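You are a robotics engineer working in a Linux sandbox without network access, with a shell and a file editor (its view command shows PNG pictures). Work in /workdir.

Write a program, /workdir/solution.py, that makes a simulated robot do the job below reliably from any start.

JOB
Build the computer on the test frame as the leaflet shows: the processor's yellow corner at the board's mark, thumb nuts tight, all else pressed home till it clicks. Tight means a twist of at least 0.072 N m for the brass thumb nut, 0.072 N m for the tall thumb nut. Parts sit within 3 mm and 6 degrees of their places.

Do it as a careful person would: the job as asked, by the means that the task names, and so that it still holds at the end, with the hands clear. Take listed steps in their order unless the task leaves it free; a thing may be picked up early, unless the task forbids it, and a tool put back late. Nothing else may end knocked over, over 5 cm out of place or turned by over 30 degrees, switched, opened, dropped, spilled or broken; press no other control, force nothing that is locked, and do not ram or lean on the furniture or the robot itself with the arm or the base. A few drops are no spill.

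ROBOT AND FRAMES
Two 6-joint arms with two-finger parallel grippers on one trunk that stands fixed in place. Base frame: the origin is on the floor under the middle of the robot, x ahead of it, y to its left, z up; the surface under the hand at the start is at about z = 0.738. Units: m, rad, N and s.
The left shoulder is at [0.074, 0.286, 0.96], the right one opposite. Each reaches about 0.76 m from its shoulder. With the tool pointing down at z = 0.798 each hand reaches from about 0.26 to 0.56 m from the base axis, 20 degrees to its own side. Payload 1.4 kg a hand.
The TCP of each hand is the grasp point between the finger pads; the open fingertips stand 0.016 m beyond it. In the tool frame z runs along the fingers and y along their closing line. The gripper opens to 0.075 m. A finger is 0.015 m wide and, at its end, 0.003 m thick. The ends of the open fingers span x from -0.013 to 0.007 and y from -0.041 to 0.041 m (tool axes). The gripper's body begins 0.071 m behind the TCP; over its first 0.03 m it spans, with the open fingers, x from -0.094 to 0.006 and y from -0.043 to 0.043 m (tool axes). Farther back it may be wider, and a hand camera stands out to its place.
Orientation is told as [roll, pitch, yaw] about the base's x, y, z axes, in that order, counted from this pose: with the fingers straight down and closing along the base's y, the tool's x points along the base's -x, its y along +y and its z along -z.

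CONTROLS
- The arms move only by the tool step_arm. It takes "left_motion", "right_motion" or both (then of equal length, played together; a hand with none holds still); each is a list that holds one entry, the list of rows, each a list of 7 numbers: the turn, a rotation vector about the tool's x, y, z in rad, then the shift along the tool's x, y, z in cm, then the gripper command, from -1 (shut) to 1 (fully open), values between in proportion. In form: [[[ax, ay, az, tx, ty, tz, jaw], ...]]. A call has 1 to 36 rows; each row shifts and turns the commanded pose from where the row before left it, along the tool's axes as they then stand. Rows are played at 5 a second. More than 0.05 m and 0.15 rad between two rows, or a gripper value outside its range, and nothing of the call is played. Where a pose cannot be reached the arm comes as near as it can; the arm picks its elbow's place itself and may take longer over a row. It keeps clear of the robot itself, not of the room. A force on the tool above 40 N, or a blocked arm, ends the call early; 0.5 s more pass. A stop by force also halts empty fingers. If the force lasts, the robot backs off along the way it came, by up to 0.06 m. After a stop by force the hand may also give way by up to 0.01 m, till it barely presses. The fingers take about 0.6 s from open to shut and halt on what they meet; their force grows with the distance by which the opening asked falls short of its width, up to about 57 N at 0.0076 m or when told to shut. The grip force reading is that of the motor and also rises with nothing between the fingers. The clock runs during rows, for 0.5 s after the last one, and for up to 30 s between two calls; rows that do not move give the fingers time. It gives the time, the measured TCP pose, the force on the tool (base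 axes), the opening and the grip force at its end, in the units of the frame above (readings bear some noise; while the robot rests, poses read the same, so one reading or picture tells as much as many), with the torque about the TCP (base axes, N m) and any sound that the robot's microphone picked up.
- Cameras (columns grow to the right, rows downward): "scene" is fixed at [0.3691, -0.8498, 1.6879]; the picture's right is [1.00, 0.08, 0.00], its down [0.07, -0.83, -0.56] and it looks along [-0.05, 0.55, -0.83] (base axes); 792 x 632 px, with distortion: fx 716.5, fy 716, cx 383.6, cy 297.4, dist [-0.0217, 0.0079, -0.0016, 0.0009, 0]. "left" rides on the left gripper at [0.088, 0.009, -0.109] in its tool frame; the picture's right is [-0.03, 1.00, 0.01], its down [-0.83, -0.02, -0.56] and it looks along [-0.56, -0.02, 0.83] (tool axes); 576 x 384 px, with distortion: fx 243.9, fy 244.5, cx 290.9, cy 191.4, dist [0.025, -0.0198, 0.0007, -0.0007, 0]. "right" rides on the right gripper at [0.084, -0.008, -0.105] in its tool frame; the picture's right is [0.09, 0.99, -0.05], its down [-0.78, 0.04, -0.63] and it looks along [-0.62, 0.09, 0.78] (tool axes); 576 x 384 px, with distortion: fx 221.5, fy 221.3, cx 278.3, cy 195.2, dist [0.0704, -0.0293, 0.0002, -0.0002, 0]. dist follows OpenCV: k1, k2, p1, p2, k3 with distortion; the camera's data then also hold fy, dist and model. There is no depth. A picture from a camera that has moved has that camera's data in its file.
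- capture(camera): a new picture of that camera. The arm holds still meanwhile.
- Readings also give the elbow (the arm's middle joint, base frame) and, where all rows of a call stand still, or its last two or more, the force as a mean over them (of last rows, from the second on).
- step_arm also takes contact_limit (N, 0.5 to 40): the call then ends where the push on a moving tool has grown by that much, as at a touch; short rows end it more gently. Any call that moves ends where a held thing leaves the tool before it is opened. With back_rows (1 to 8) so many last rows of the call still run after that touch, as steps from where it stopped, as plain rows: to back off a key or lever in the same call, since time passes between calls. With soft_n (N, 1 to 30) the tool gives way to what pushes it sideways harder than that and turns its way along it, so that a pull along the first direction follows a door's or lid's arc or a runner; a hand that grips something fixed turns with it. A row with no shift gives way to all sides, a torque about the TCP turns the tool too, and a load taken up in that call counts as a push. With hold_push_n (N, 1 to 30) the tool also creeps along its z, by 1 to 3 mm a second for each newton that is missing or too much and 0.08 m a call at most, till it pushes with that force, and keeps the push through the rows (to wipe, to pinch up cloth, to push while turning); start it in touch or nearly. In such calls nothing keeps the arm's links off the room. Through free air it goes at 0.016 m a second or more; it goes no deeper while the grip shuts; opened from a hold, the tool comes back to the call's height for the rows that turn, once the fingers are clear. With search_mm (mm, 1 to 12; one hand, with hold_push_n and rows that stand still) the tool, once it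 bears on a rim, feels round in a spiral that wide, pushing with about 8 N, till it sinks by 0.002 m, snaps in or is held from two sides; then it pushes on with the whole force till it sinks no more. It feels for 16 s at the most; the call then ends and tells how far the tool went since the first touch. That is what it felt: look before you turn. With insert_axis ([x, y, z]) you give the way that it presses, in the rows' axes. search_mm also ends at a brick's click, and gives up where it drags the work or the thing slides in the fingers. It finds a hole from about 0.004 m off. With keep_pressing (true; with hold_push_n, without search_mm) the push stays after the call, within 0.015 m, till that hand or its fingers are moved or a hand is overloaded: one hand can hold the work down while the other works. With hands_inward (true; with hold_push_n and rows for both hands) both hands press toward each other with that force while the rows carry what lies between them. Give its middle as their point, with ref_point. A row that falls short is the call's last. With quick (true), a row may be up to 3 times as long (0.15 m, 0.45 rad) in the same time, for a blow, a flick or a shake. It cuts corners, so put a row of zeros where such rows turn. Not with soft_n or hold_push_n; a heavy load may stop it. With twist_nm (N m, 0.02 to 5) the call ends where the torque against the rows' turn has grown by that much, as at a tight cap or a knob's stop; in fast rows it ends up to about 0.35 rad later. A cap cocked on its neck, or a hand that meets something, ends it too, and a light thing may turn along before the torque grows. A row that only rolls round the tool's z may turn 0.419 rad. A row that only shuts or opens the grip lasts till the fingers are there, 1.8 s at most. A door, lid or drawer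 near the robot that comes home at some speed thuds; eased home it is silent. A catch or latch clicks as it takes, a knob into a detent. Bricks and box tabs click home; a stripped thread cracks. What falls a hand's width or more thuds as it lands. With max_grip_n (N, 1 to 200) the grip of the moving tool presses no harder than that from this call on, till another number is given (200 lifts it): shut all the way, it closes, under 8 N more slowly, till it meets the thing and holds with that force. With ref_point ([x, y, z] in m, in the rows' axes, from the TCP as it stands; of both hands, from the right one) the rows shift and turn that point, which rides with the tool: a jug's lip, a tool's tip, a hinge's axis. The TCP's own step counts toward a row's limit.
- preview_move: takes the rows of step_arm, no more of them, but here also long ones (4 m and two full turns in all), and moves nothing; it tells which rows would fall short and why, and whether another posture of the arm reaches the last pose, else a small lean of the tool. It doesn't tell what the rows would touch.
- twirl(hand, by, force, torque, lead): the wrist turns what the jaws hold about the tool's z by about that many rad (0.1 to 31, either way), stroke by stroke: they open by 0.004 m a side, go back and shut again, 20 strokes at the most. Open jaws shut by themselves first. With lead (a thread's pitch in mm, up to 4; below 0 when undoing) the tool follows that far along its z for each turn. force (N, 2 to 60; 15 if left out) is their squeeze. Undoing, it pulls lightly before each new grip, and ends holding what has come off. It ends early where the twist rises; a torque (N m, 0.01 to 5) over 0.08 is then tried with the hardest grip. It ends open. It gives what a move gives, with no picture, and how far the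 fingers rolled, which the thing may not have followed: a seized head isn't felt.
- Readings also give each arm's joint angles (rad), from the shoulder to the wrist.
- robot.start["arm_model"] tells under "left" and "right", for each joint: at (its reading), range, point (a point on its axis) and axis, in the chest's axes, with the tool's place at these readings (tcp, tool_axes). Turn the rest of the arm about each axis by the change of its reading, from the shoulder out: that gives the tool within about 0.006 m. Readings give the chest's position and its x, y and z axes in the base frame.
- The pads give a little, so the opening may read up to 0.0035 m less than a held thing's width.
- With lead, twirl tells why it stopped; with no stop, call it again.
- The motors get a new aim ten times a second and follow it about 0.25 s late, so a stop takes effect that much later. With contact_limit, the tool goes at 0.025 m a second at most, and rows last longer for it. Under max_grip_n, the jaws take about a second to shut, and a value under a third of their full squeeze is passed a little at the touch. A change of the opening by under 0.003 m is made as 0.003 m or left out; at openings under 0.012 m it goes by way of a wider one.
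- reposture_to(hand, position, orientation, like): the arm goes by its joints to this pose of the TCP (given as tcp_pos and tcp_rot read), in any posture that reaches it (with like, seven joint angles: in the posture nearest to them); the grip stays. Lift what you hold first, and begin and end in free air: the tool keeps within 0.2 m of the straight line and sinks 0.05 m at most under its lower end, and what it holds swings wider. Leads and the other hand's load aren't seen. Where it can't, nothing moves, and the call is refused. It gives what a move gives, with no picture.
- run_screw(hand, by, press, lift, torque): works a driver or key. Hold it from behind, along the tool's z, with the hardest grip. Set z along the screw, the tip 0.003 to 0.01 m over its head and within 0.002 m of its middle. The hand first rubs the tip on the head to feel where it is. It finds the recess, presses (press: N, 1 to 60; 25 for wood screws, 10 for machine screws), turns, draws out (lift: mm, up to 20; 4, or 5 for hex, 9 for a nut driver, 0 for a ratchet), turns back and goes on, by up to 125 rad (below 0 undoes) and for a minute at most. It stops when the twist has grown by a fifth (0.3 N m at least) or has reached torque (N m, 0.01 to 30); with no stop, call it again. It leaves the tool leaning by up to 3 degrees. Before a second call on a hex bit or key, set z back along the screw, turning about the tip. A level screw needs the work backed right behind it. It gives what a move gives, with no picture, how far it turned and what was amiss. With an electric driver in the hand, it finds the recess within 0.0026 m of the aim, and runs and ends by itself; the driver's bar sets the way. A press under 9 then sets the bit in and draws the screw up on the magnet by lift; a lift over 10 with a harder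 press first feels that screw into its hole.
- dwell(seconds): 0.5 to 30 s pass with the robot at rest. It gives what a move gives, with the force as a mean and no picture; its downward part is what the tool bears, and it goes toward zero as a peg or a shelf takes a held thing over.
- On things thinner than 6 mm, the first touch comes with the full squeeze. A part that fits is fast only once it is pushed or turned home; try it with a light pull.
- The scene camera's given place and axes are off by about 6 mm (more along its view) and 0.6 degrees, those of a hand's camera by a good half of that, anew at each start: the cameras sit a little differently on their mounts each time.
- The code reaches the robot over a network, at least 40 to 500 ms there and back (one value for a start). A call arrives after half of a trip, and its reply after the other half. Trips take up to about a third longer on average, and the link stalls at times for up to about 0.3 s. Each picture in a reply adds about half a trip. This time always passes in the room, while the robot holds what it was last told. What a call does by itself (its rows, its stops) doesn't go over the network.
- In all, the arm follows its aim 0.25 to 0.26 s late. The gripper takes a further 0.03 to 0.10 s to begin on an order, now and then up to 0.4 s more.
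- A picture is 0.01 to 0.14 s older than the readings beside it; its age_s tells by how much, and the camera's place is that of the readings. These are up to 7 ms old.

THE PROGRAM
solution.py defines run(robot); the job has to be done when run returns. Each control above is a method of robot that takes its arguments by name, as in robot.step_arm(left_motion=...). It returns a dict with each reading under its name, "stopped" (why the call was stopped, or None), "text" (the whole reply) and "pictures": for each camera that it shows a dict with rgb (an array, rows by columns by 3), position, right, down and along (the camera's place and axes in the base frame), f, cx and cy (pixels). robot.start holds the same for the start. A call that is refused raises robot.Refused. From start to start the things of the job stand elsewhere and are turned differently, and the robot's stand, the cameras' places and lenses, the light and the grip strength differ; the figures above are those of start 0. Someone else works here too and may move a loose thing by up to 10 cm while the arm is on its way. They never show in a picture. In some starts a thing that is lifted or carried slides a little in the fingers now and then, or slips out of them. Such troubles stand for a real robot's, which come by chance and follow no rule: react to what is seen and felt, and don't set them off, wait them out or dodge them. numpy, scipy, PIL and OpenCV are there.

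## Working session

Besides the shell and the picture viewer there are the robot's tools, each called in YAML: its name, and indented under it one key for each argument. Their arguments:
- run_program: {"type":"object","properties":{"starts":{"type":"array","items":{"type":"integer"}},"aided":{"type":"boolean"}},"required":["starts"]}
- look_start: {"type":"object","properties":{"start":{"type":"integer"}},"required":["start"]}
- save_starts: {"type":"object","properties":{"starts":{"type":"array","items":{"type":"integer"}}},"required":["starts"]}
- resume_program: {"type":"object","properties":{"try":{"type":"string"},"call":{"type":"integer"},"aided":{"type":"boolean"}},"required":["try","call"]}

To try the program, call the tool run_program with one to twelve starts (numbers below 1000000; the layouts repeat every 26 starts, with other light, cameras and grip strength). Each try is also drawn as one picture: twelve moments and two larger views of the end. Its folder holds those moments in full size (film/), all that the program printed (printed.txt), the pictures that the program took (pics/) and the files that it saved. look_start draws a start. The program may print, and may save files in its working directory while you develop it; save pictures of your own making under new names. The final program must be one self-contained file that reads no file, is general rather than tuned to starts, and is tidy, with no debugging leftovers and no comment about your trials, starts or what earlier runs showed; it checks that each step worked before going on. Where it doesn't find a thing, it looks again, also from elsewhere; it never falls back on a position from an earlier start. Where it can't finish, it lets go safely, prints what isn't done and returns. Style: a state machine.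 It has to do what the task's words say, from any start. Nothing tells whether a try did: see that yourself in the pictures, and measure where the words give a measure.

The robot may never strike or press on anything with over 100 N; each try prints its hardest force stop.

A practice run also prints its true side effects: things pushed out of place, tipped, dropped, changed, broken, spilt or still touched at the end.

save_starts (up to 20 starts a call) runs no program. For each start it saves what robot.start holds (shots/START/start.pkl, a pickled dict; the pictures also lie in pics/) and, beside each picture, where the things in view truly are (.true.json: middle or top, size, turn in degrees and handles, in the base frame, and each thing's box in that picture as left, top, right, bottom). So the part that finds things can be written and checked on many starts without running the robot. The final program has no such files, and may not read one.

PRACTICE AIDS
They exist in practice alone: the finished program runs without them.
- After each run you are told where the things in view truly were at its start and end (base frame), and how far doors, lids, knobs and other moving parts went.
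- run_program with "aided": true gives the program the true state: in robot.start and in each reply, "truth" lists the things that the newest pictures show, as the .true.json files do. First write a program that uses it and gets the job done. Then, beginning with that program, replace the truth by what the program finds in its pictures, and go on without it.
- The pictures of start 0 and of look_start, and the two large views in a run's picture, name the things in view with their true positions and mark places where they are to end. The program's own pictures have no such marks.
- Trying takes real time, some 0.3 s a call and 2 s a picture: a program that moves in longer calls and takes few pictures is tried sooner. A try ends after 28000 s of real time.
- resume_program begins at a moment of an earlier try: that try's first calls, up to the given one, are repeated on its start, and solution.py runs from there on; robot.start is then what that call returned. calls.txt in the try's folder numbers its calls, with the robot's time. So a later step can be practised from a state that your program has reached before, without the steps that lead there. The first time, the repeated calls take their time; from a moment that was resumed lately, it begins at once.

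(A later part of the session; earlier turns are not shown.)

```bash
cd /workdir && ls src dev tools && wc -l src/*.py dev/*.py && cat src/a_geometry.py src/b_solids.py
```

```text
dev:
__pycache__
base0.py
core.py
exp.py
fitpart.py
h.py
mfit.py
mock.py
plan.py
pmodels.py
reach.py
sv.py
t2.py
t2.sh

src:
a_geometry.py
b_solids.py
c_parts.py
d_vision.py
e_kinematics.py
f_estimate.py
g_arm.py
h_world.py
i_motion.py
j_transfer.py
k_finding.py

tools:
__pycache__
draw.py
last.sh
lv.py
mont.py
o.sh
ortho.py
plot.py
sub.py
truth.py
   104 src/a_geometry.py
   132 src/b_solids.py
   213 src/c_parts.py
   353 src/d_vision.py
    64 src/e_kinematics.py
   118 src/f_estimate.py
   182 src/g_arm.py
   163 src/h_world.py
   143 src/i_motion.py
   145 src/j_transfer.py
   121 src/k_finding.py
   162 dev/base0.py
     4 dev/core.py
    76 dev/exp.py
    65 dev/fitpart.py
   130 dev/h.py
    56 dev/mfit.py
    28 dev/mock.py
    16 dev/plan.py
   146 dev/pmodels.py
    27 dev/reach.py
    14 dev/sv.py
    34 dev/t2.py
  2496 total
import copy
import functools
import itertools

import cv2
import numpy as np
from scipy.spatial.transform import Rotation

# ---------------------------------------------------------------------------------------------
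# Poses
# ---------------------------------------------------------------------------------------------

MM = 1e-3
DEG = np.pi / 180
UP = np.array([0.0, 0.0, 1.0])


def turn(axis, angle):
    """Pose(s) turned about the x (0), y (1) or z (2) axis."""
    angle = np.asarray(angle, float)
    T = np.tile(np.eye(4), angle.shape + (1, 1))
    i, j = (axis + 1) % 3, (axis + 2) % 3
    T[..., i, i] = T[..., j, j] = np.cos(angle)
    T[..., j, i] = np.sin(angle)
    T[..., i, j] = -T[..., j, i]
    return T


def shift(offset):
    """Pose(s) shifted by a vector."""
    offset = np.asarray(offset, float)
    T = np.tile(np.eye(4), offset.shape[:-1] + (1, 1))
    T[..., :3, 3] = offset
    return T


def pose(axes, place):
    T = shift(place)
    T[..., :3, :3] = axes
    return T


def inverse(T):
    axes = np.swapaxes(T[..., :3, :3], -1, -2)
    return pose(axes, -(axes @ T[..., :3, 3:])[..., 0])


def apply(T, points):
    """Points (n x 3) carried by pose(s) T."""
    return points @ np.swapaxes(T[..., :3, :3], -1, -2) + T[..., None, :3, 3]


def from_twist(twist):
    """Pose from a rotation vector followed by a shift."""
    return pose(cv2.Rodrigues(np.array(twist[:3], float))[0], twist[3:])


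def to_twist(T):
    return np.concatenate([Rotation.from_matrix(T[..., :3, :3]).as_rotvec(), T[..., :3, 3]], -1)


def skew(v):
    return np.array([[0, -v[2], v[1]], [v[2], 0, -v[0]], [-v[1], v[0], 0]])


def adjoint(T):
    """Matrix that takes a small twist in T's own axes to the axes in which T is given."""
    A = np.zeros((6, 6))
    A[:3, :3] = A[3:, 3:] = T[:3, :3]
    A[3:, :3] = skew(T[:3, 3]) @ T[:3, :3]
    return A


def norm(v):
    return np.sqrt(np.sum(np.square(v), -1))


def unit(v):
    return v / np.maximum(norm(v), 1e-12)[..., None]


def between(A, B, shares):
    """Poses on the straight way from A to B."""
    twist = to_twist(inverse(A) @ B)
    return np.array([A @ from_twist(twist * share) for share in shares])


def straight(A, B, step):
    """Poses after A up to B, no more than a step apart."""
    twist = to_twist(inverse(A) @ B)
    count = int(max(norm(twist[3:]), 0.2 * norm(twist[:3])) / step) + 1
    return between(A, B, np.arange(1, count + 1) / count)


def raised(T, height):
    return shift(UP * height) @ T


def yaws(count):
    return turn(2, np.arange(count) * 2 * np.pi / count)


def angle_from_up(direction):
    return np.arccos(np.clip(direction[..., 2], -1, 1))


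# ---------------------------------------------------------------------------------------------
# Shapes made of convex solids, and what a ray meets on them
# ---------------------------------------------------------------------------------------------

# Material: log brightness against the table, log red/green, log blue/green; then their spreads.
PALETTE = {
    "table": (0.00, 0.11, -0.33, 0.30, 0.035, 0.05),
    "green": (-0.72, -0.70, -0.36, 0.30, 0.28, 0.13),
    "black": (-1.20, 0.00, 0.00, 0.40, 0.08, 0.12),
    "slate": (-0.65, -0.05, 0.06, 0.28, 0.07, 0.10),
    "white": (0.15, 0.01, -0.01, 0.30, 0.06, 0.09),
    "grey": (-0.15, 0.00, 0.04, 0.30, 0.07, 0.09),
    "steel": (-0.10, -0.01, 0.00, 0.42, 0.08, 0.12),
    "mirror": (-0.45, -0.10, -0.20, 0.55, 0.35, 0.20),
    "yellow": (-0.15, 0.25, -1.08, 0.32, 0.09, 0.28),
    "gold": (-0.35, 0.22, -0.95, 0.40, 0.10, 0.28),
    "orange": (-0.25, 0.62, -0.62, 0.35, 0.12, 0.22),
    "blades": (-0.85, 0.52, -0.45, 0.60, 0.22, 0.30),
    "brass": (-0.50, 0.26, -1.05, 0.50, 0.10, 0.33),
    "copper": (-0.60, 0.55, -0.47, 0.50, 0.16, 0.20),
    "red": (-0.70, 0.84, -0.08, 0.35, 0.20, 0.15),
    "blue": (-0.55, -0.40, 0.45, 0.30, 0.20, 0.17),
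    "shade": (-0.65, 0.08, -0.17, 0.45, 0.10, 0.18),
    "finger": (-1.00, 0.03, -0.05, 0.40, 0.08, 0.12),
}
MATERIAL = {name: k for k, name in enumerate(PALETTE)}


class Solid:
    """Convex body between two rings of corners (mm)."""

    def __init__(self, lower, upper, material, smooth=False):
        self.corners = np.vstack([lower, upper]) * MM
        self.material, self.smooth = material, smooth

    def faces(self):
        n = len(self.corners) // 2
        sides = [[k, (k + 1) % n, n + (k + 1) % n, n + k] for k in range(n)]
        return sides + [list(range(n)), list(range(n, 2 * n))]

    def edges(self):
        """Rows of two corners, the two faces that meet there, and whether the edge is sharp."""
        n = len(self.corners) // 2
        for k in range(n):
            yield k, (k + 1) % n, k, n, True
            yield n + k, n + (k + 1) % n, k, n + 1, True
            yield k, n + k, k, (k - 1) % n, not self.smooth


def prism(outline, z, material):
    rings = [[(x, y, level) for x, y in outline] for level in z]
    return Solid(*rings, material)


def box(x, y, z, material):
    """Each of x, y and z is a range, or a half size about zero."""
    x, y, z = ((-v, v) if np.isscalar(v) else v for v in (x, y, z))
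    return prism([(x[0], y[0]), (x[1], y[0]), (x[1], y[1]), (x[0], y[1])], z, material)


def rod(x, y, radius, z, material, sides=12):
    """Upright cylinder, or a cone where two radii are given."""
    angles = np.arange(sides) * 2 * np.pi / sides
    rings = [[(x + r * np.cos(a), y + r * np.sin(a), level) for a in angles]
             for r, level in zip(np.broadcast_to(radius, 2), z)]
    return Solid(*rings, material, smooth=True)


def about(middle, half):
    return middle - half, middle + half


def film(level, layer=1):
    """Height range of a mark that is printed on a surface."""
    return level, level + 0.015 * layer


class Shape:
    """The faces and edges of several solids, laid out for casting many rays at once."""

    def __init__(self, solids):
        planes, owner, ends, sides, sharp = [], [], [], [], []
        for number, solid in enumerate(solids):
            first, middle = len(planes), solid.corners.mean(0)
            for face in solid.faces():
                ring = solid.corners[face]
                normal = unit(np.cross(ring - ring[0], np.roll(ring, -1, 0) - ring[0]).sum(0))
                normal *= np.sign(normal @ (ring.mean(0) - middle))
                planes.append([*normal, normal @ ring.mean(0)])
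                owner.append(number)
            for a, b, one, other, is_sharp in solid.edges():
                ends.append(solid.corners[[a, b]])
                sides.append([first + one, first + other])
                sharp.append(is_sharp)
        self.normals, self.offsets = np.array(planes)[:, :3], np.array(planes)[:, 3]
        self.owner = np.array(owner)
        self.material = np.array([MATERIAL[s.material] for s in solids])[self.owner]
        self.ends, self.sides, self.sharp = np.array(ends), np.array(sides), np.array(sharp)
        self.corners = np.vstack([s.corners for s in solids])
        self.low, self.high = self.corners.min(0), self.corners.max(0)
        self.middle = (self.low + self.high) / 2
        self.radius = norm(self.corners - self.middle).max()
        blocks = np.array([[s.corners.min(0), s.corners.max(0)] for s in solids])
        self.blocks = blocks[np.ptp(blocks, axis=1).min(1) > 0.3 * MM]

    def scaled(self, factor):
        other = copy.copy(self)
        for name in ("offsets", "ends", "corners", "low", "high", "middle", "radius", "blocks"):
            setattr(other, name, getattr(self, name) * factor)
        return other

    def cast(self, eye, rays):
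        """Nearness (1 / distance in ray lengths, 0 for a miss) and number of the face each ray meets."""
        room = self.offsets - self.normals @ eye
        front = room < 0
        count = self.owner[-1] + 1
        usable = (np.bincount(self.owner[front], minlength=count) > 0)[self.owner]
        scaled = (self.normals / np.where(abs(room) < 1e-9, 1e-9, room)[:, None]).astype(np.float32)
        rays = rays.astype(np.float32)
        fronts, backs = np.flatnonzero(front), np.flatnonzero(~front & usable)
        if not len(fronts) or not len(rays):
            return np.zeros(len(rays)), np.zeros(len(rays), int)
        groups = [np.flatnonzero(np.diff(self.owner[f], prepend=-1)) for f in (fronts, backs)]
        crossing = rays @ scaled[fronts].T
        enter = np.minimum.reduceat(crossing, groups[0], axis=1)
        leave = np.maximum.reduceat(rays @ scaled[backs].T, groups[1], axis=1)
        enter[enter <= np.maximum(leave, 0)] = 0
        nearest = self.owner[fronts[groups[0]]][enter.argmax(1)]
        crossing[self.owner[fronts] != nearest[:, None]] = np.inf
        return enter.max(1), fronts[crossing.argmin(1)]
```

```bash
cd /workdir && cat src/c_parts.py
```

```text
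# ---------------------------------------------------------------------------------------------
# The kit: how each part looks (mm at full size, standing as it is built in) and how it is held
# ---------------------------------------------------------------------------------------------

CORNERS = [(-1, -1), (1, -1), (1, 1), (-1, 1)]
STUDS = [(-78, -78), (78, -78), (78, 78), (-78, 56)]
POSTS = [(-50, 12), (40, 12)]


def frame_solids():
    solids = [box(105, 99.5, (8.1, 13.2), "slate"), box(45, (89.2, 97.3), film(13.2), "yellow")]
    for (x, y), (a, b) in zip(STUDS, CORNERS):
        solids += [rod(x, y, 3.6, (13.2, 25.2), "brass"), rod(x, y, (1.5, 1.1), (25.2, 35.5), "steel", 6),
                   rod(90 * a, 85 * b, 9, (0, 8.1), "black", 8)]
    return solids


def board_solids():
    solids = [box(85, 85, (0, 1.6), "green"),
              box(44.8, (63.5, 85), (1.6, 31.2), "mirror"), box(44.8, (63.5, 85), film(31.2), "steel"),
              box(about(-5, 23.4), about(12, 23.4), (1.6, 4.5), "white"),
              box(about(-5, 17), about(12, 17), film(4.5), "gold"),
              prism([(-37, -20), (-28, -20), (-37, -11)], film(1.6), "yellow"),
              box(about(68.5, 2.8), about(16, 15), (1.6, 6.3), "white"),
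              box(about(-73, 3.7), about(2, 23.2), (1.6, 8.4), "white"),
              box(about(-73, 1), about(2, 20.5), film(8.4), "black"),
              box(7.8, about(-78, 4), (1.6, 13.3), "mirror"), box(7.8, about(-78, 4), film(13.3), "steel"),
              box(6.3, about(-78, 2.5), film(13.3, 2), "mirror")]
    solids += [box(68.3, about(y, 3.8), (1.6, 8.3), "black") for y in (-36, -60)]
    solids += [rod(-4.3 + 10.55 * k, 52.1, 2.6, (1.6, 7.5), "steel", 8) for k in range(-3, 4)]
    for x, y in POSTS:
        solids += [rod(x, y, 4, (1.6, 12.5), "black"), rod(x, y, 1.5, (12.5, 24.5), "steel", 6)]
    for a, b in CORNERS:
        solids += [box((-5 + a * 13.1, -5 + a * 23.4), (12 + b * 20.6, 12 + b * 23.4), (4.5, 7.1), "white"),
                   box((-5 + a * 20.6, -5 + a * 23.4), (12 + b * 13.1, 12 + b * 20.6), (4.5, 7.1), "white")]
    return solids


def nut_solids(length, material):
    return [rod(0, 0, 5.8, (0, 1.7), material), rod(0, 0, 4.15, (1.7, length - 11), material),
            rod(0, 0, 6.5, (length - 11, length), material), rod(0, 0, 1.7, (-0.02, length + 0.02), "shade", 8)]


def processor_solids():
    return [box(20, 20, (0, 1.6), "green"), box(16.85, 16.85, (1.6, 4.3), "mirror"),
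            box(16.85, 16.85, film(4.3), "steel"),
            prism([(-15.8, -15.8), (-7, -15.8), (-15.8, -7)], film(4.3, 2), "yellow")]


def storage_solids():
    solids = [box(6.35, 16.6, (0, 4.8), "black"), box(11, 30, (4.8, 6.5), "green"), box(11, 28, (6.5, 8.3), "copper")]
    return solids + [box(about(5 * k, 1), 28, (8.3, 14.5), "copper") for k in range(-2, 3)]


def sink_solids():
    solids = [box(19, 19, (0, 7), "steel"), box(28.8, 30, (7, 30.3), "shade")]
    solids += [box(about(x, 0.78), 30, film(30.3), "steel") for x in np.linspace(-29.58, 29.58, 17)]
    solids += [rod(25 * a, 25 * b, (1.6, 1), (30.3, 36), "steel", 6) for a, b in CORNERS]
    for a in (-1, 1):
        solids += [box(about(29.58 * a, 0.78), 30, (7, 30.3), "mirror"), box((19 * a, 53 * a), 7.8, (4.8, 6.4), "steel"),
                   rod(45 * a, 0, 2.1, film(6.4), "shade", 8)]
    return solids


def fan_solids():
    return [box(30, 30, (0, 14), "black"), rod(0, 0, 27, film(14), "blades", 16), rod(0, 0, 11, film(14, 2), "orange")]


def guard_solids():
    solids = [box(30, 30, (5.4, 10), "white"), box(26.5, 26.5, film(10), "shade"),
              box(1, 26.5, film(10, 10), "white"), box(26.5, 1, film(10, 10), "white")]
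    for k, radius in enumerate((26, 20, 13.5, 7)):
        solids += [rod(0, 0, radius + 1, film(10, 2 * k + 2), "white", 20),
                   rod(0, 0, radius - 1, film(10, 2 * k + 3), "shade", 20)]
    for a, b in CORNERS:
        solids += [box((20.5 * a, 26.5 * a), (20.5 * b, 26.5 * b), film(10, 10), "white"),
                   rod(25 * a, 25 * b, (0.9, 1.5), (0, 5.4), "white", 6)]
    return solids


def memory_solids():
    return [box(66.7, 0.6, (0, 29.6), "green"), box(64, 3.45, (7, 31.5), "red"),
            box((-65, 7), 0.62, (0.3, 3.5), "gold"), box((10, 65), 0.62, (0.3, 3.5), "gold"),
            box((-58, -19.5), (-3.47, -3.45), (10, 26.5), "white")]


def card_solids():
    solids = [box(0.7, 34, (7.1, 46.2), "blue"), box(3.85, (-16, 6.4), (20.2, 42), "black"),
              box(5.9, (17.3, 34.9), (14.2, 30.1), "steel")]
    for start, end in ((-20, -10.2), (-7.8, 20)):
        solids += [box(0.7, (start, end), (0, 7.1), "blue"), box(0.72, (start + 1, end - 1), (0.6, 4.1), "gold")]
    return solids


def stick_solids():
    return [box(6, 2.25, (0, 11), "steel"), box(8.05, 3.85, (11, 43), "yellow")]


def tray_solids():
    return [box(78, 49.3, (0, 3.5), "grey"), box(70.5, about(39.7, 4.5), (3.5, 9), "grey"),
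            box(70.5, about(6.7, 4.5), (3.5, 9), "grey"), box(about(-34, 25), about(-31.3, 4), (3.5, 9), "grey"),
            box(about(42.5, 8.5), about(-31.3, 5.2), (3.5, 12.3), "grey")]


def carrier_solids():
    return [rod(0, 0, 28, (0, 2.6), "black"), rod(0, 0, 16, (2.6, 11.1), "black")]


def finger_solids(opening):
    rings = [(14, -4.4, 6.6, 0, 2.5), (0, -16, 7.3, -0.1, 4.6), (-14, -28, 7.3, 0.6, 7.2), (-43, -70, 6.6, 4, 20)]
    solids = []
    for side in (-1, 1):
        corners = [[(x, side * (opening / MM / 2 + y), z) for x, y in ((x0, y0), (x1, y0), (x1, y1), (x0, y1))]
                   for z, x0, x1, y0, y1 in rings]
        solids += [Solid(a, b, "finger") for a, b in zip(corners, corners[1:])]
    return solids


def hand_solids(opening):
    """The fingers and, roughly, what else of a hand may hide things."""
    half = opening / MM / 2
    roots = [box((-90, 8), (side * (half - 1), side * (half + 28)), (-75, -38), "finger") for side in (-1, 1)]
    return finger_solids(opening) + roots + [box((-98, 8), 46, (-210, -58), "finger")]


class Grasp:
    """The jaws close on a point of the part; bite is where that point lies in the tool's x and z."""

    def __init__(self, point, closing, width, bite, lean, cost):
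        self.point, self.width, self.lean, self.cost = np.array(point) * MM, width * MM, lean, cost
        self.bite = np.array([bite[0], 0, bite[1]]) * MM
        self.hand = closing @ turn(1, np.pi - lean) @ shift(-self.bite)

    def tool(self, scale):
        return shift(self.point * scale) @ self.hand


def pinch(points, closings, width, bite, leans=range(-60, 61, 10), cost=0.0):
    """Grasps from either side. A lean above zero lowers the camera; the first point is the best."""
    return [Grasp(point, closing @ side, width, bite, lean * DEG, cost + norm(np.subtract(point, points[0])) / 25)
            for point in points for closing in closings for side in yaws(2) for lean in leans]


UPRIGHT, OVERTURNED = np.eye(4), turn(0, np.pi)
ON_X_FACES = [turn(1, -np.pi / 2), turn(1, np.pi / 2)]
ON_Y_FACES = [turn(0, -np.pi / 2), turn(0, np.pi / 2)]
ALONG_X, ALONG_Y, ALONG_Z = [turn(2, np.pi / 2)], [np.eye(4)], [turn(0, np.pi / 2)]
DEEP, MIDWAY, TIP, VERY_TIP = (-2, 4), (0.5, 10), (1.5, 12), (2, 14.5)
ALL_ROUND, FINE = range(-140, 141, 10), range(-55, 56, 5)


class Kind:
    """A sort of part.

    turns: in how many ways round it fits its seat. lookalikes: turns about its middle that hardly change its
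    outline. rests: how it is laid out; tumbles: how else it may lie after a fall; stable: the numbers of those
    of both in which it may be set down. perch: how high its holder keeps it (mm); wobble: how far it may tilt
    as it lies (degrees). squeeze: grip force (N). mouth: how far above its seat it meets its guides (mm).
    """

    def __init__(self, name, solids, grasps=(), turns=1, lookalikes=(), rests=(UPRIGHT,), tumbles=(), stable=(0,),
                 perch=0.0, wobble=0.5, squeeze=30, mouth=0.0):
        self.name, self.shape, self.grasps, self.stable = name, Shape(solids), list(grasps), stable
        self.turns, self.rests, self.usual_rests = yaws(turns), np.array([*rests, *tumbles]), len(rests)
        self.lookalikes = shift(self.shape.middle) @ np.array([UPRIGHT, *lookalikes]) @ shift(-self.shape.middle)
        self.perch, self.wobble, self.squeeze, self.mouth = perch * MM, wobble, squeeze, mouth * MM


def nut_kind(name, length, material):
    head = [(0, 0, length - 5.5)]
    grasps = (pinch(head, ALONG_Y, 12.8, MIDWAY, range(-30, 31, 10)) + pinch(head, ALONG_Y, 12.8, TIP, range(-135, 136, 5), 0.2)
              + pinch([(0, 0, length / 2)], ALONG_Z, length, TIP, [0], 0.6))
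    return Kind(name, nut_solids(length, material), grasps, turns=24, lookalikes=[OVERTURNED],
                rests=[ON_X_FACES[0], UPRIGHT], tumbles=[OVERTURNED], stable=(0, 1), wobble=1.5, squeeze=20, mouth=9)


FRAME = Kind("test frame", frame_solids(), lookalikes=yaws(4)[1:], wobble=0.05)
BOARD = Kind("mainboard", board_solids(),
             pinch([(x, 74.2, 21) for x in (0, -30, 30)], ALONG_Y, 21.5, DEEP)
             + pinch([(x, -36, 6) for x in (0, -30, 30, -55, 55)], ALONG_Y, 7.6, TIP, cost=1.5)
             + [grasp for x, y in POSTS for grasp in pinch([(x, y, 8.5)], yaws(16)[:8], 8, MIDWAY, cost=2)],
             wobble=0.05, squeeze=57, mouth=11)
BRASS_NUT = nut_kind("brass thumb nut", 20, "brass")
TALL_NUT = nut_kind("tall thumb nut", 36, "black")
PROCESSOR = Kind("processor", processor_solids(), pinch([(x, 0, 1.2) for x in (0, -8, 8)], ALONG_Y, 40, VERY_TIP)
                 + pinch([(0, y, 1.2) for y in (0, -8, 8)], ALONG_X, 40, VERY_TIP),
                 lookalikes=yaws(4)[1:], perch=11.2, squeeze=15, mouth=2.6)
STORAGE = Kind("storage module", storage_solids(), pinch([(0, y, 10.5) for y in (0, -20, 20)], ALONG_X, 22, MIDWAY)
               + pinch([(0, 0, 10)], ALONG_Y, 60, MIDWAY, cost=0.5), turns=2, mouth=4.5)
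SINK = Kind("heat sink", sink_solids(), pinch([(0, 0, 22)], ALONG_X + ALONG_Y, 60.4, DEEP)
            + [grasp for way in yaws(4)[:2] for x in (-22, 22)
               for grasp in pinch(apply(way, [(x, 0, 23)]), [way], 60.4, MIDWAY, FINE, 1)],
            turns=2, squeeze=40, mouth=12)
FAN = Kind("cooling fan", fan_solids(), pinch([(x, 0, 8.5) for x in (0, -12, 12, -24, 24)], ALONG_Y, 60, MIDWAY, FINE),
           turns=4, mouth=5.7)
GUARD = Kind("fan guard", guard_solids(), pinch([(x, 0, 8) for x in (0, -12, 12, -24, 24)], ALONG_Y, 60, TIP, FINE),
             turns=4, squeeze=20, mouth=5.4)
MEMORY = Kind("memory module", memory_solids(), pinch([(x, 0, 23) for x in (0, -25, 25, -50, 50)], ALONG_Y, 6.9, DEEP),
              lookalikes=yaws(2)[1:], tumbles=ON_Y_FACES, stable=(), perch=3.5, squeeze=40, mouth=6.5)
STICK = Kind("boot stick", stick_solids(), pinch([(0, 0, 33)], ALONG_Y, 7.7, DEEP) + pinch([(0, 0, 33)], ALONG_X, 16.1, DEEP)
             + pinch([(0, 0, 35)], ALONG_X, 16.1, (1.5, 13.5), ALL_ROUND, 0.5),
             turns=2, tumbles=ON_Y_FACES[:1], stable=(0, 1), perch=3.5, mouth=10)
CARD = Kind("network card", card_solids(), pinch([(0, -4, 34)], ALONG_X, 7.7, DEEP)
            + pinch([(0, 0, z) for z in (39, 14)], ALONG_Y, 68, (2, 13), ALL_ROUND, 0.5)
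            + pinch([(0, y, 26.6) for y in (-28, 28)], ALONG_Z, 39.1, (2, 13), ALL_ROUND, 1)
            + [grasp for x in (-4, 4) for grasp in pinch([(x, 26.1, 22.1)], ALONG_Y + ALONG_Z, 16.8, VERY_TIP, ALL_ROUND, 1.5)],
            lookalikes=[turn(1, np.pi)], rests=ON_X_FACES, stable=(0, 1), wobble=5, mouth=6.5)
TRAY = Kind("slotted stand", tray_solids(), lookalikes=yaws(2)[1:], wobble=0.05)
CARRIER = Kind("chip carrier", carrier_solids())
KIT = [FRAME, BOARD, GUARD, CARD, FAN, STORAGE, SINK, TRAY, MEMORY, MEMORY, STICK, PROCESSOR, CARRIER,
       *[BRASS_NUT] * 4, *[TALL_NUT] * 2]
```

```bash
cd /workdir && cat src/d_vision.py src/e_kinematics.py
```

```text
# ---------------------------------------------------------------------------------------------
# Pictures, and fitting a shape's edges to them
# ---------------------------------------------------------------------------------------------

def colour_features(rgb):
    r, g, b = np.moveaxis(np.log(np.maximum(rgb, 0) + np.float32(8)), -1, 0)
    return np.stack([np.log(np.maximum(rgb, 0).mean(-1) + np.float32(8)), r - g, b - g], -1)


class View:
    """An undistorted picture. Poses handed to its methods are in the camera's axes.

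    tint is the camera's colour cast; wood is the table's colour as last seen."""

    def __init__(self, picture, tint, wood):
        self.focal = np.array([picture["f"], picture["fy"]])
        self.centre = np.array([picture["cx"], picture["cy"]])
        self.size = np.array(picture["rgb"].shape[1::-1])
        lens = np.array([[self.focal[0], 0, self.centre[0]], [0, self.focal[1], self.centre[1]], [0, 0, 1]])
        u, v = cv2.initUndistortRectifyMap(lens, np.array(picture["dist"]), None, lens,
                                           tuple(map(int, self.size)), cv2.CV_32FC1)
        self.rgb = cv2.remap(np.float32(picture["rgb"] / tint), u, v, cv2.INTER_CUBIC, borderMode=cv2.BORDER_REPLICATE)
        self.valid = np.pad(((u > 3) & (v > 4) & (u < self.size[0] - 4) & (v < self.size[1] - 4))[3:-3, 3:-3], 3)
        self.features = colour_features(cv2.GaussianBlur(self.rgb, (0, 0), 0.6))
        some = self.features[10:260:3, ::3].reshape(-1, 3)
        wooden = some[(abs(some[:, 1:] - PALETTE["table"][1:3]) < 0.17).all(1)]
        self.wood = np.median(wooden, 0) if len(wooden) > 1500 else wood
        self.palette = np.array(list(PALETTE.values()), np.float32)
        self.palette[:, 0] += self.wood[0]
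        self.palette[0, :3] = self.wood

    def project(self, points):
        return points[..., :2] / np.maximum(points[..., 2:], 1e-3) * self.focal + self.centre

    def rays(self, pixels):
        flat = (pixels - self.centre) / self.focal
        return np.concatenate([flat, np.ones_like(flat[..., :1])], -1)

    def cells(self, pixels):
        """Row and column indices of pixels, kept within the picture."""
        whole = np.clip(pixels + 0.5, 0, self.size - 1).astype(int)
        return whole[..., 1], whole[..., 0]

    def sample(self, pixels):
        return cv2.remap(self.rgb, pixels.astype(np.float32), None, cv2.INTER_LINEAR,
                         borderMode=cv2.BORDER_REPLICATE)

    def odds(self, features, material):
        """Likelihood of colours under a material, against a colour that may be anything."""
        entry = self.palette[material]
        distance = sum(np.square((features[..., k] - entry[..., k]) / entry[..., k + 3]) for k in range(3))
        return 0.12 / entry[..., 3:].prod(-1) / np.square(np.square(1 + distance / 5))

    def likeness(self, features, material):
        return np.log(self.odds(features, material))

    def wooden(self, features):
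        return (abs(features - self.wood + (0.1, 0, 0.02)) < (0.6, 0.08, 0.09)).all(-1)

    def uncovered(self, bodies):
        """Mask of the pixels at which none of these (shape, pose) bodies shows."""
        mask = np.uint8(self.valid)
        for shape, T in bodies:
            for block in shape.blocks:
                corners = apply(T, np.array(list(itertools.product(*block.T))))
                if corners[:, 2].max() > 0.01:
                    corners[:, 2] = np.maximum(corners[:, 2], 0.01)
                    cv2.fillConvexPoly(mask, cv2.convexHull(np.int32(self.project(corners).round())), 0)
        return mask

    def cast(self, bodies, pixels):
        """For each pixel: which of the (shape, pose) bodies shows there (-1: none), its face and material."""
        rays = self.rays(pixels.reshape(-1, 2))
        nearest, body = np.zeros(len(rays)), np.full(len(rays), -1)
        face, material = np.zeros(len(rays), int), np.zeros(len(rays), int)
        directions = unit(rays)
        for number, (shape, T) in enumerate(bodies):
            middle = T[:3, :3] @ shape.middle + T[:3, 3]
            near = np.flatnonzero(middle @ middle - np.square(directions @ middle) < shape.radius ** 2)
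            if len(near):
                nearness, met = shape.cast(inverse(T)[:3, 3], rays[near] @ T[:3, :3])
                nearer = nearness > nearest[near]
                k = near[nearer]
                nearest[k], body[k], face[k] = nearness[nearer], number, met[nearer]
                material[k] = shape.material[met[nearer]]
        return tuple(a.reshape(pixels.shape[:-1]) for a in (body, face, material))


class Outline:
    """Points on the edges of a shape that show in a view, each with the picture's edges near it."""

    def __init__(self, view, shape, T, others, reach, limit=450):
        self.view = view
        self.spread_points(shape, T, limit)
        if len(self.points):
            self.keep_clear_points(shape, T, others)
        if len(self.points):
            self.find_edges(reach)

    def select(self, keep):
        for name in ("points", "pixels", "normals", "edge", "along"):
            setattr(self, name, getattr(self, name)[keep])

    def spread_points(self, shape, T, limit):
        view = self.view
        front = (shape.normals @ inverse(T)[:3, 3] > shape.offsets)[shape.sides]
        edges = np.flatnonzero((front.any(1) & shape.sharp) | (front[:, 0] != front[:, 1]))
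        ends = apply(T, shape.ends[edges])
        ahead = ends[:, :, 2].min(1) > 0.01
        edges, ends = edges[ahead], ends[ahead]
        spans = np.diff(view.project(ends), axis=1)[:, 0]
        lengths = np.minimum(norm(spans), 500)
        total = np.cumsum(lengths)
        self.spacing = max(1.5, lengths.sum() / (2 * limit))
        stations = np.arange(self.spacing / 2, lengths.sum(), self.spacing)
        k = np.minimum(np.searchsorted(total, stations), len(edges) - 1)
        share = 1 - (total[k] - stations) / lengths[k]
        self.along = share * ends[k, 0, 2] / (share * ends[k, 0, 2] + (1 - share) * ends[k, 1, 2])
        self.edge = edges[k]
        a, b = shape.ends[self.edge, 0], shape.ends[self.edge, 1]
        self.points = a + (b - a) * self.along[:, None]
        self.pixels = view.project(apply(T, self.points))
        self.normals = unit(spans[k]) @ np.array([[0, 1.0], [-1.0, 0]])
        self.select(view.valid[view.cells(self.pixels)])

    def keep_clear_points(self, shape, T, others):
        """Drop points that are hidden, lie on a seam, or have another edge right beside them."""
        probes = self.pixels[:, None] + np.array([-1.9, -0.15, 0.15, 1.9])[:, None] * self.normals[:, None]
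        body, face, material = self.view.cast([(shape, T), *others], probes)
        face = np.where(body == 0, face, 0)
        own = (body == 0) & (shape.owner[face] == shape.owner[shape.sides[self.edge, :1]])
        alike = material[:, 1] == material[:, 2]
        flush = (body[:, 1] == body[:, 2]) & ((shape.normals[face[:, 1]] * shape.normals[face[:, 2]]).sum(1) > 0.8)
        clean = (material[:, 0] == material[:, 1]) & (material[:, 2] == material[:, 3])
        broad = (face[:, 0] == face[:, 1]) & (face[:, 2] == face[:, 3])
        keep = (own[:, 1] | own[:, 2]) & clean & ~(alike & (flush | ~broad))
        self.select(keep)
        self.materials = material[keep, 1:3]
        self.outward = own[keep, 1].astype(float) - own[keep, 2]
        self.trust = np.where(alike[keep] | (self.materials == MATERIAL["mirror"]).any(1), 0.25, 1.0)

    def find_edges(self, reach):
        """The few likeliest edges across each point: their offsets (px) and how well they suit."""
        view = self.view
        offsets = np.arange(-int(reach) - 3, int(reach) + 4)
        line = self.pixels[:, None] + offsets[:, None] * self.normals[:, None]
        beside = (self.normals @ np.array([[0, 1.0], [-1.0, 0]]))[:, None]
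        rgb = (view.sample(line - beside) + view.sample(line) + view.sample(line + beside)) / 3
        slope = norm(rgb[:, 2:] - rgb[:, :-2])
        before, here, after = slope[:, :-2], slope[:, 1:-1], slope[:, 2:]
        features = colour_features(rgb)
        one, other = (view.likeness(features, self.materials[:, k, None]) for k in (0, 1))
        leaning = np.clip(one - other, -3, 3)
        suits = 1 / (1 + np.exp(leaning[:, 4:] - leaning[:, :-4]))
        for side in (one[:, :-4], other[:, 4:]):
            suits *= 0.3 + 0.7 / (1 + np.exp(-side - 1))
        contrast = here / (rgb[:, 2:-2].mean(-1) + 25)
        merit = suits * contrast ** 2 / (contrast ** 2 + 0.15 ** 2) * ((here >= before) & (here > after))
        place = offsets[2:-2] + np.clip(0.5 * (after - before) / np.maximum(2 * here - before - after, 1e-6), -1, 1)
        best = np.argsort(-merit, axis=1)[:, :4]
        self.offsets, self.merit = np.take_along_axis(place, best, 1), np.take_along_axis(merit, best, 1)

    def pull(self, T, blur):
        """How far the picture's edges lie from the points at pose T (px), and how sure each is."""
        moved = ((self.view.project(apply(T, self.points)) - self.pixels) * self.normals).sum(1)
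        misses = self.offsets - moved[:, None]
        votes = self.merit * np.exp(-0.5 * np.square(misses / blur))
        total = votes.sum(1)
        return (votes * misses).sum(1) / (total + 1e-9), total / (total + 0.15)

    def motion(self, T):
        """Pixels that each point moves across its edge for a twist of the shape in its own axes."""
        seen = apply(T, self.points)
        across = self.normals * self.view.focal / seen[:, 2:]
        direction = np.c_[across, -(across * seen[:, :2]).sum(1) / seen[:, 2]] @ T[:3, :3]
        return np.c_[np.cross(self.points, direction), direction]

    def weights(self, sure):
        """Points on one edge err together, so a long edge counts for little more than a short one."""
        company = np.minimum(np.bincount(self.edge, sure)[self.edge], 50 / self.spacing)
        return sure * self.trust / (0.3 ** 2 + company * 0.2 ** 2)

    def equations(self, T, blur):
        """Normal equations for a twist of the pose. The outline as a whole may look a little fat or thin."""
        miss, sure = self.pull(T, blur)
        rows = np.c_[self.motion(T), self.outward]
        weighted = rows.T * self.weights(sure) / max(1.0, blur)
        H, g = weighted @ rows, weighted @ miss
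        link = H[:6, 6] / (H[6, 6] + 1 / 0.2 ** 2)
        return H[:6, :6] - np.outer(link, H[6, :6]), g[:6] - link * g[6]

    def agreement(self, T):
        """Share of the outline that the picture bears out."""
        return float(self.pull(T, 0.8)[1] @ self.trust / (self.trust.sum() + 2))


class Fit:
    """Pose of a shape in a view, refined from a guess with a given spread (covariance of its twist)."""

    def __init__(self, view, shape, guess, spread, others=(), reaches=(8, 4, 2)):
        self.pose, self.information, self.quality, self.length = guess, np.zeros((6, 6)), 0.0, 0.0
        self.gradient, self.radius = np.zeros(6), shape.radius
        prior = np.linalg.inv(spread)
        for reach in reaches:
            self.outline = Outline(view, shape, self.pose, others, reach, 450 if reach < 4 else 250)
            if len(self.outline.points) < 6:
                return
            for blur in np.geomspace(0.6 * reach, max(0.2 * reach, 0.6), 5):
                H, g = self.outline.equations(self.pose, blur)
                step = np.linalg.solve(H + prior, g - prior @ to_twist(inverse(guess) @ self.pose))
                self.pose = self.pose @ from_twist(step)
        self.information, self.gradient = H, g - H @ step
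        self.quality = self.outline.agreement(self.pose)
        self.length = self.outline.trust.sum() * self.outline.spacing

    def resize(self, shape):
        """A larger shape looks the same from as much farther away."""
        self.pose, self.radius = pose(self.pose[:3, :3], self.pose[:3, 3] * shape.radius / self.radius), shape.radius


def search(view, shape, guess, doubt, others):
    """The best of as many fits, from scattered guesses, as the doubt about the pose calls for."""
    middle = adjoint(shift(-shape.middle)) @ doubt @ adjoint(shift(-shape.middle)).T
    astray = np.sqrt(np.trace(middle[3:, 3:]) + np.trace(middle[:3, :3]) * shape.radius ** 2 / 3)
    pixels = astray * view.focal[0] / max(norm(apply(guess, shape.middle[None])[0]), 0.05)
    reaches = [reach for reach in (20, 10) if reach < 2.5 * pixels] + [5, 3, 2]
    scatter = np.random.default_rng(0).normal(size=(int(min(pixels, 16)), 6)) @ np.linalg.cholesky(doubt).T
    best = Fit(view, shape, guess, doubt, others, reaches)
    for twist in scatter[2:]:
        if best.quality > 0.6 or not best.length:
            break
        fit = Fit(view, shape, guess @ from_twist(0.8 * twist), doubt, others, reaches)
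        best = max(best, fit, key=lambda f: f.quality)
    return best


# ---------------------------------------------------------------------------------------------
# Spotting a part anywhere on the table by the pattern of its colours
# ---------------------------------------------------------------------------------------------

CELLS, SPAN = 20, 1.25
ELEVATIONS = np.array([24, 31, 40, 50, 62, 78]) * DEG


def square_grid(count):
    line = ((np.arange(count) + 0.5) * 2 / count - 1) * SPAN
    return np.stack(np.meshgrid(line, line), -1).reshape(-1, 2)


def telling_materials(shape):
    return np.setdiff1d(shape.material, [MATERIAL["mirror"]])


def memberships(view, features, materials):
    """For each colour, how likely it is each of these materials rather than the table or something else."""
    odds = [view.odds(features, material) for material in materials]
    total = sum(odds) + view.odds(features, 0) + 1
    return np.stack([one / total for one in odds], -1)


def contrast_weights(labels, counted):
    """Weights that score 1 where each material shows just at its labels, among the cells that are counted."""
    labels = labels * counted[:, None]
    centred = (labels - labels.sum(0) / max(counted.sum(), 1)) * counted[:, None]
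    shares = np.sqrt(labels.sum(0))
    return centred / np.maximum((centred * labels).sum(0), 1) * shares / max(shares.sum(), 1)


@functools.cache
def stencils(kind, rest, elevation, remoteness):
    """Ways round in which a part may rest ahead of a camera, and the weights that pick each out.

    remoteness is the distance in radii of the part."""
    shape, materials = kind.shape, telling_materials(kind.shape)
    ways = yaws(36)[:max(36 // len(kind.turns), 1) if abs(kind.rests[rest][2, 2]) > 0.9 else 36] @ kind.rests[rest]
    sine, cosine = np.sin(elevation), np.cos(elevation)
    axes = np.array([[0, -1, 0], [-sine, 0, -cosine], [cosine, 0, -sine]])
    rays = np.c_[square_grid(2 * CELLS), np.full(4 * CELLS ** 2, remoteness)] @ axes
    weights = []
    for way in ways[:, :3, :3]:
        nearness, face = shape.cast(shape.middle - remoteness * shape.radius * axes[2] @ way, rays @ way)
        shown = np.where(nearness > 0, shape.material[face], 0)[:, None] == np.r_[materials, MATERIAL["mirror"]]
        labels = shown.reshape(CELLS, 2, CELLS, 2, -1).mean((1, 3))
        counted = (cv2.dilate(labels.sum(-1), np.ones((5, 5))) > 0.3) & (labels[..., -1] < 0.5)
        weights.append(contrast_weights(labels[..., :-1].reshape(CELLS ** 2, -1), counted.ravel()).ravel())
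    return ways, np.array(weights, np.float32)


def likely_poses(view, camera, kind, size, rests, level, open_pixels):
    """Poses in which a part may be resting at a level, with their scores, for a camera at a pose."""
    shape = kind.shape.scaled(size)
    shares = memberships(view, view.features, telling_materials(shape)) * open_pixels[..., None]
    wood = np.float32(view.wooden(view.features)) * open_pixels - 0.25 * np.float32(open_pixels)
    height = camera[2, 3] - level - np.ptp(shape.corners @ kind.rests[rests[0]][2, :3]) / 2
    found, cover = [], shares.sum(-1)
    for elevation in ELEVATIONS if height > 0.03 else ():
        remoteness = max(height / np.sin(elevation) / shape.radius, 1.5)
        cell = view.focal[0] * 2 * SPAN / CELLS / remoteness
        if cell < 0.5:
            continue
        soft = cv2.GaussianBlur(shares, (0, 0), 0.4 * cell).reshape(shares.shape)
        step, wide = max(int(cell), 2), int(CELLS * cell / 3) + 1
        wider = int(CELLS * cell * (0.8 + 0.025 / shape.radius))
        promising = (cv2.blur(cover, (wide, wide)) > 0.2) & (cv2.blur(wood, (wider, wider)) >= 0)
        rays = unit(view.rays(np.argwhere(promising[::step, ::step])[:, ::-1] * step)) @ camera[:3, :3].T
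        slopes = np.arcsin(-rays[:, 2])
        rays = rays[(ELEVATIONS[abs(slopes[:, None] - ELEVATIONS).argmin(1)] == elevation) & (slopes > 21 * DEG)]
        for batch in np.array_split(rays, len(rays) // 1500 + 1) if len(rays) else ():
            right = unit(np.cross(batch, UP))
            axes = (np.stack([right, np.cross(batch, right), batch], 1) @ camera[:3, :3]).astype(np.float32)
            pixels = view.project(np.c_[square_grid(CELLS), np.full(CELLS ** 2, remoteness)].astype(np.float32) @ axes)
            patches = cv2.remap(soft, pixels.astype(np.float32), None, cv2.INTER_NEAREST).reshape(len(batch), -1)
            for rest in rests:
                ways, weights = stencils(kind, rest, elevation, 1 / max(round(1 / remoteness, 1), 0.1))
                scores = patches @ weights.T
                for k in np.argsort(-scores.max(1))[:60]:
                    way = turn(2, np.arctan2(batch[k, 1], batch[k, 0])) @ ways[scores[k].argmax()]
                    drop = camera[2, 3] - level + ((shape.corners - shape.middle) @ way[2, :3]).min()
                    middle = camera[:3, 3] - batch[k] * drop / batch[k, 2]
                    found.append((scores[k].max(), middle, way))
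    chosen = []
    for score, middle, way in sorted(found, key=lambda entry: -entry[0]):
        if score > 0.2 and all(norm((middle - other) @ way[:3, :3] / (shape.high - shape.low + 0.02)) > 0.4 for other in chosen):
            chosen.append(middle)
            yield shift(middle) @ way @ shift(-shape.middle), score


def pixels_around(view, shape, T):
    """A square of pixels that covers a shape and its surroundings."""
    corners = np.clip(view.project(apply(T, shape.corners)), 0, view.size)
    middle, half = (corners.max(0) + corners.min(0)) / 2, np.ptp(corners, axis=0) / 2 + 1
    return (middle + square_grid(48) * half).reshape(48, 48, 2)


def colour_match(view, shape, T, others):
    """How clearly (0 to 1) the colours of a shape stand out at a pose."""
    pixels, materials = pixels_around(view, shape, T), telling_materials(shape)
    body, _, material = view.cast([(shape, T), *others], pixels)
    counted = cv2.dilate(np.uint8(body == 0), np.ones((9, 9))) * view.valid[view.cells(pixels)] * (material != MATERIAL["mirror"])
    labels = (material[..., None] == materials) & (body == 0)[..., None]
    weights = contrast_weights(labels.reshape(48 * 48, -1), counted.ravel())
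    return float(weights.ravel() @ memberships(view, view.features[view.cells(pixels)], materials).ravel())


def lookalike_evidence(view, shape, poses, others):
    """Log likelihoods of poses with much the same outline, from the pixels at which they differ."""
    pixels = pixels_around(view, shape, poses[0])
    materials = np.array([view.cast([(shape, T), *others], pixels)[2] for T in poses])
    differing = (materials != materials[0]).any(0) & view.valid[view.cells(pixels)]
    likeness = np.clip(view.likeness(view.features[view.cells(pixels[differing])], materials[:, differing]), -2, 2)
    return likeness.sum(1) * min(np.prod(pixels[1, 1] - pixels[0, 0]), 1)


# ---------------------------------------------------------------------------------------------
# Arm kinematics
# ---------------------------------------------------------------------------------------------

SHOULDER = {"left": np.array([0.06, 0.3, 0.96]), "right": np.array([0.06, -0.3, 0.96])}
LINKS = [(0, 0, 0), (0.02, 0, 0), (0, 0, 0.264), (0.245, 0, 0.06), (0, 0, -0.074), (0, 0, 0)]
AXES = [2, 1, 1, 1, 0, 2]
DOWN = turn(1, np.pi)
WRIST_TO_TOOL = shift((-0.044, 0, -0.1663)) @ DOWN
LOWEST = np.array([-2.58, -1.536, -1.536, -3.107, -1.536, -2.059])
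HIGHEST = np.array([2.58, 2.059, 1.483, -0.035, 1.536, 2.059])
STIFFNESS = np.array([80.0, 80.0, 80.0, 10.0, 10.0, 10.0])
LINK_MASSES = [(1, 1.47, (0, 0, 0.13)), (2, 0.98, (0.12, 0, 0.055)), (3, 0.47, (0, 0, -0.05)),
               (4, 0.4, (0, 0, 0)), (5, 0.75, (0, 0, -0.07))]


def link_poses(hand, q):
    """Poses of the six links and of the tool."""
    poses = [shift(SHOULDER[hand])]
    for k in range(6):
        poses.append(poses[-1] @ shift(LINKS[k]) @ turn(AXES[k], q[..., k]))
    return poses[1:] + [poses[-1] @ WRIST_TO_TOOL]


def tool_pose(hand, q):
    return link_poses(hand, q)[-1]


def joints_for(hand, T):
    """Joint angles for tool pose(s), and the room (rad) left to the nearest limit."""
    wrist = T @ inverse(WRIST_TO_TOOL)
    x, y, z = np.moveaxis(wrist[..., :3, 3] - SHOULDER[hand], -1, 0)
    swing = np.arctan2(y, x)
    M = turn(2, -swing) @ wrist
    pitch = np.arctan2(M[..., 0, 2], M[..., 2, 2])
    out, up = np.hypot(x, y) - 0.02 + 0.074 * np.sin(pitch), z + 0.074 * np.cos(pitch)
    upper, fore = 0.264, np.hypot(0.245, 0.06)
    cosine = (out ** 2 + up ** 2 - upper ** 2 - fore ** 2) / (2 * upper * fore)
    bend = np.arccos(np.clip(cosine, -1, 1))
    lift = np.arctan2(out, up) - np.arctan2(fore * np.sin(bend), upper + fore * np.cos(bend))
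    elbow = bend - np.arctan2(0.245, 0.06)
    q = np.stack([swing, lift, elbow, pitch - lift - elbow, np.arcsin(np.clip(-M[..., 1, 2], -1, 1)),
                  np.arctan2(M[..., 1, 0], M[..., 1, 1])], -1)
    stretch = bend - 0.15 - np.maximum(cosine - 1, 0)
    return q, np.minimum(np.minimum(q - LOWEST, HIGHEST - q).min(-1), stretch)


def jacobian(hand, q):
    """Twist of the tool, in its own axes, for a turn of each joint."""
    poses = link_poses(hand, q)
    return np.stack([adjoint(inverse(poses[6]) @ poses[k])[:, AXES[k]] for k in range(6)], 1)


def gravity_torques(hand, q):
    poses = link_poses(hand, q)
    torques = np.zeros(6)
    for link, mass, middle in LINK_MASSES:
        place = poses[link][:3] @ (*middle, 1)
        for k in range(1, link + 1):
            lever, axis = place - poses[k][:3, 3], poses[k][:3, AXES[k]]
            torques[k] += 9.81 * mass * (lever[0] * axis[1] - lever[1] * axis[0])
    return torques
```

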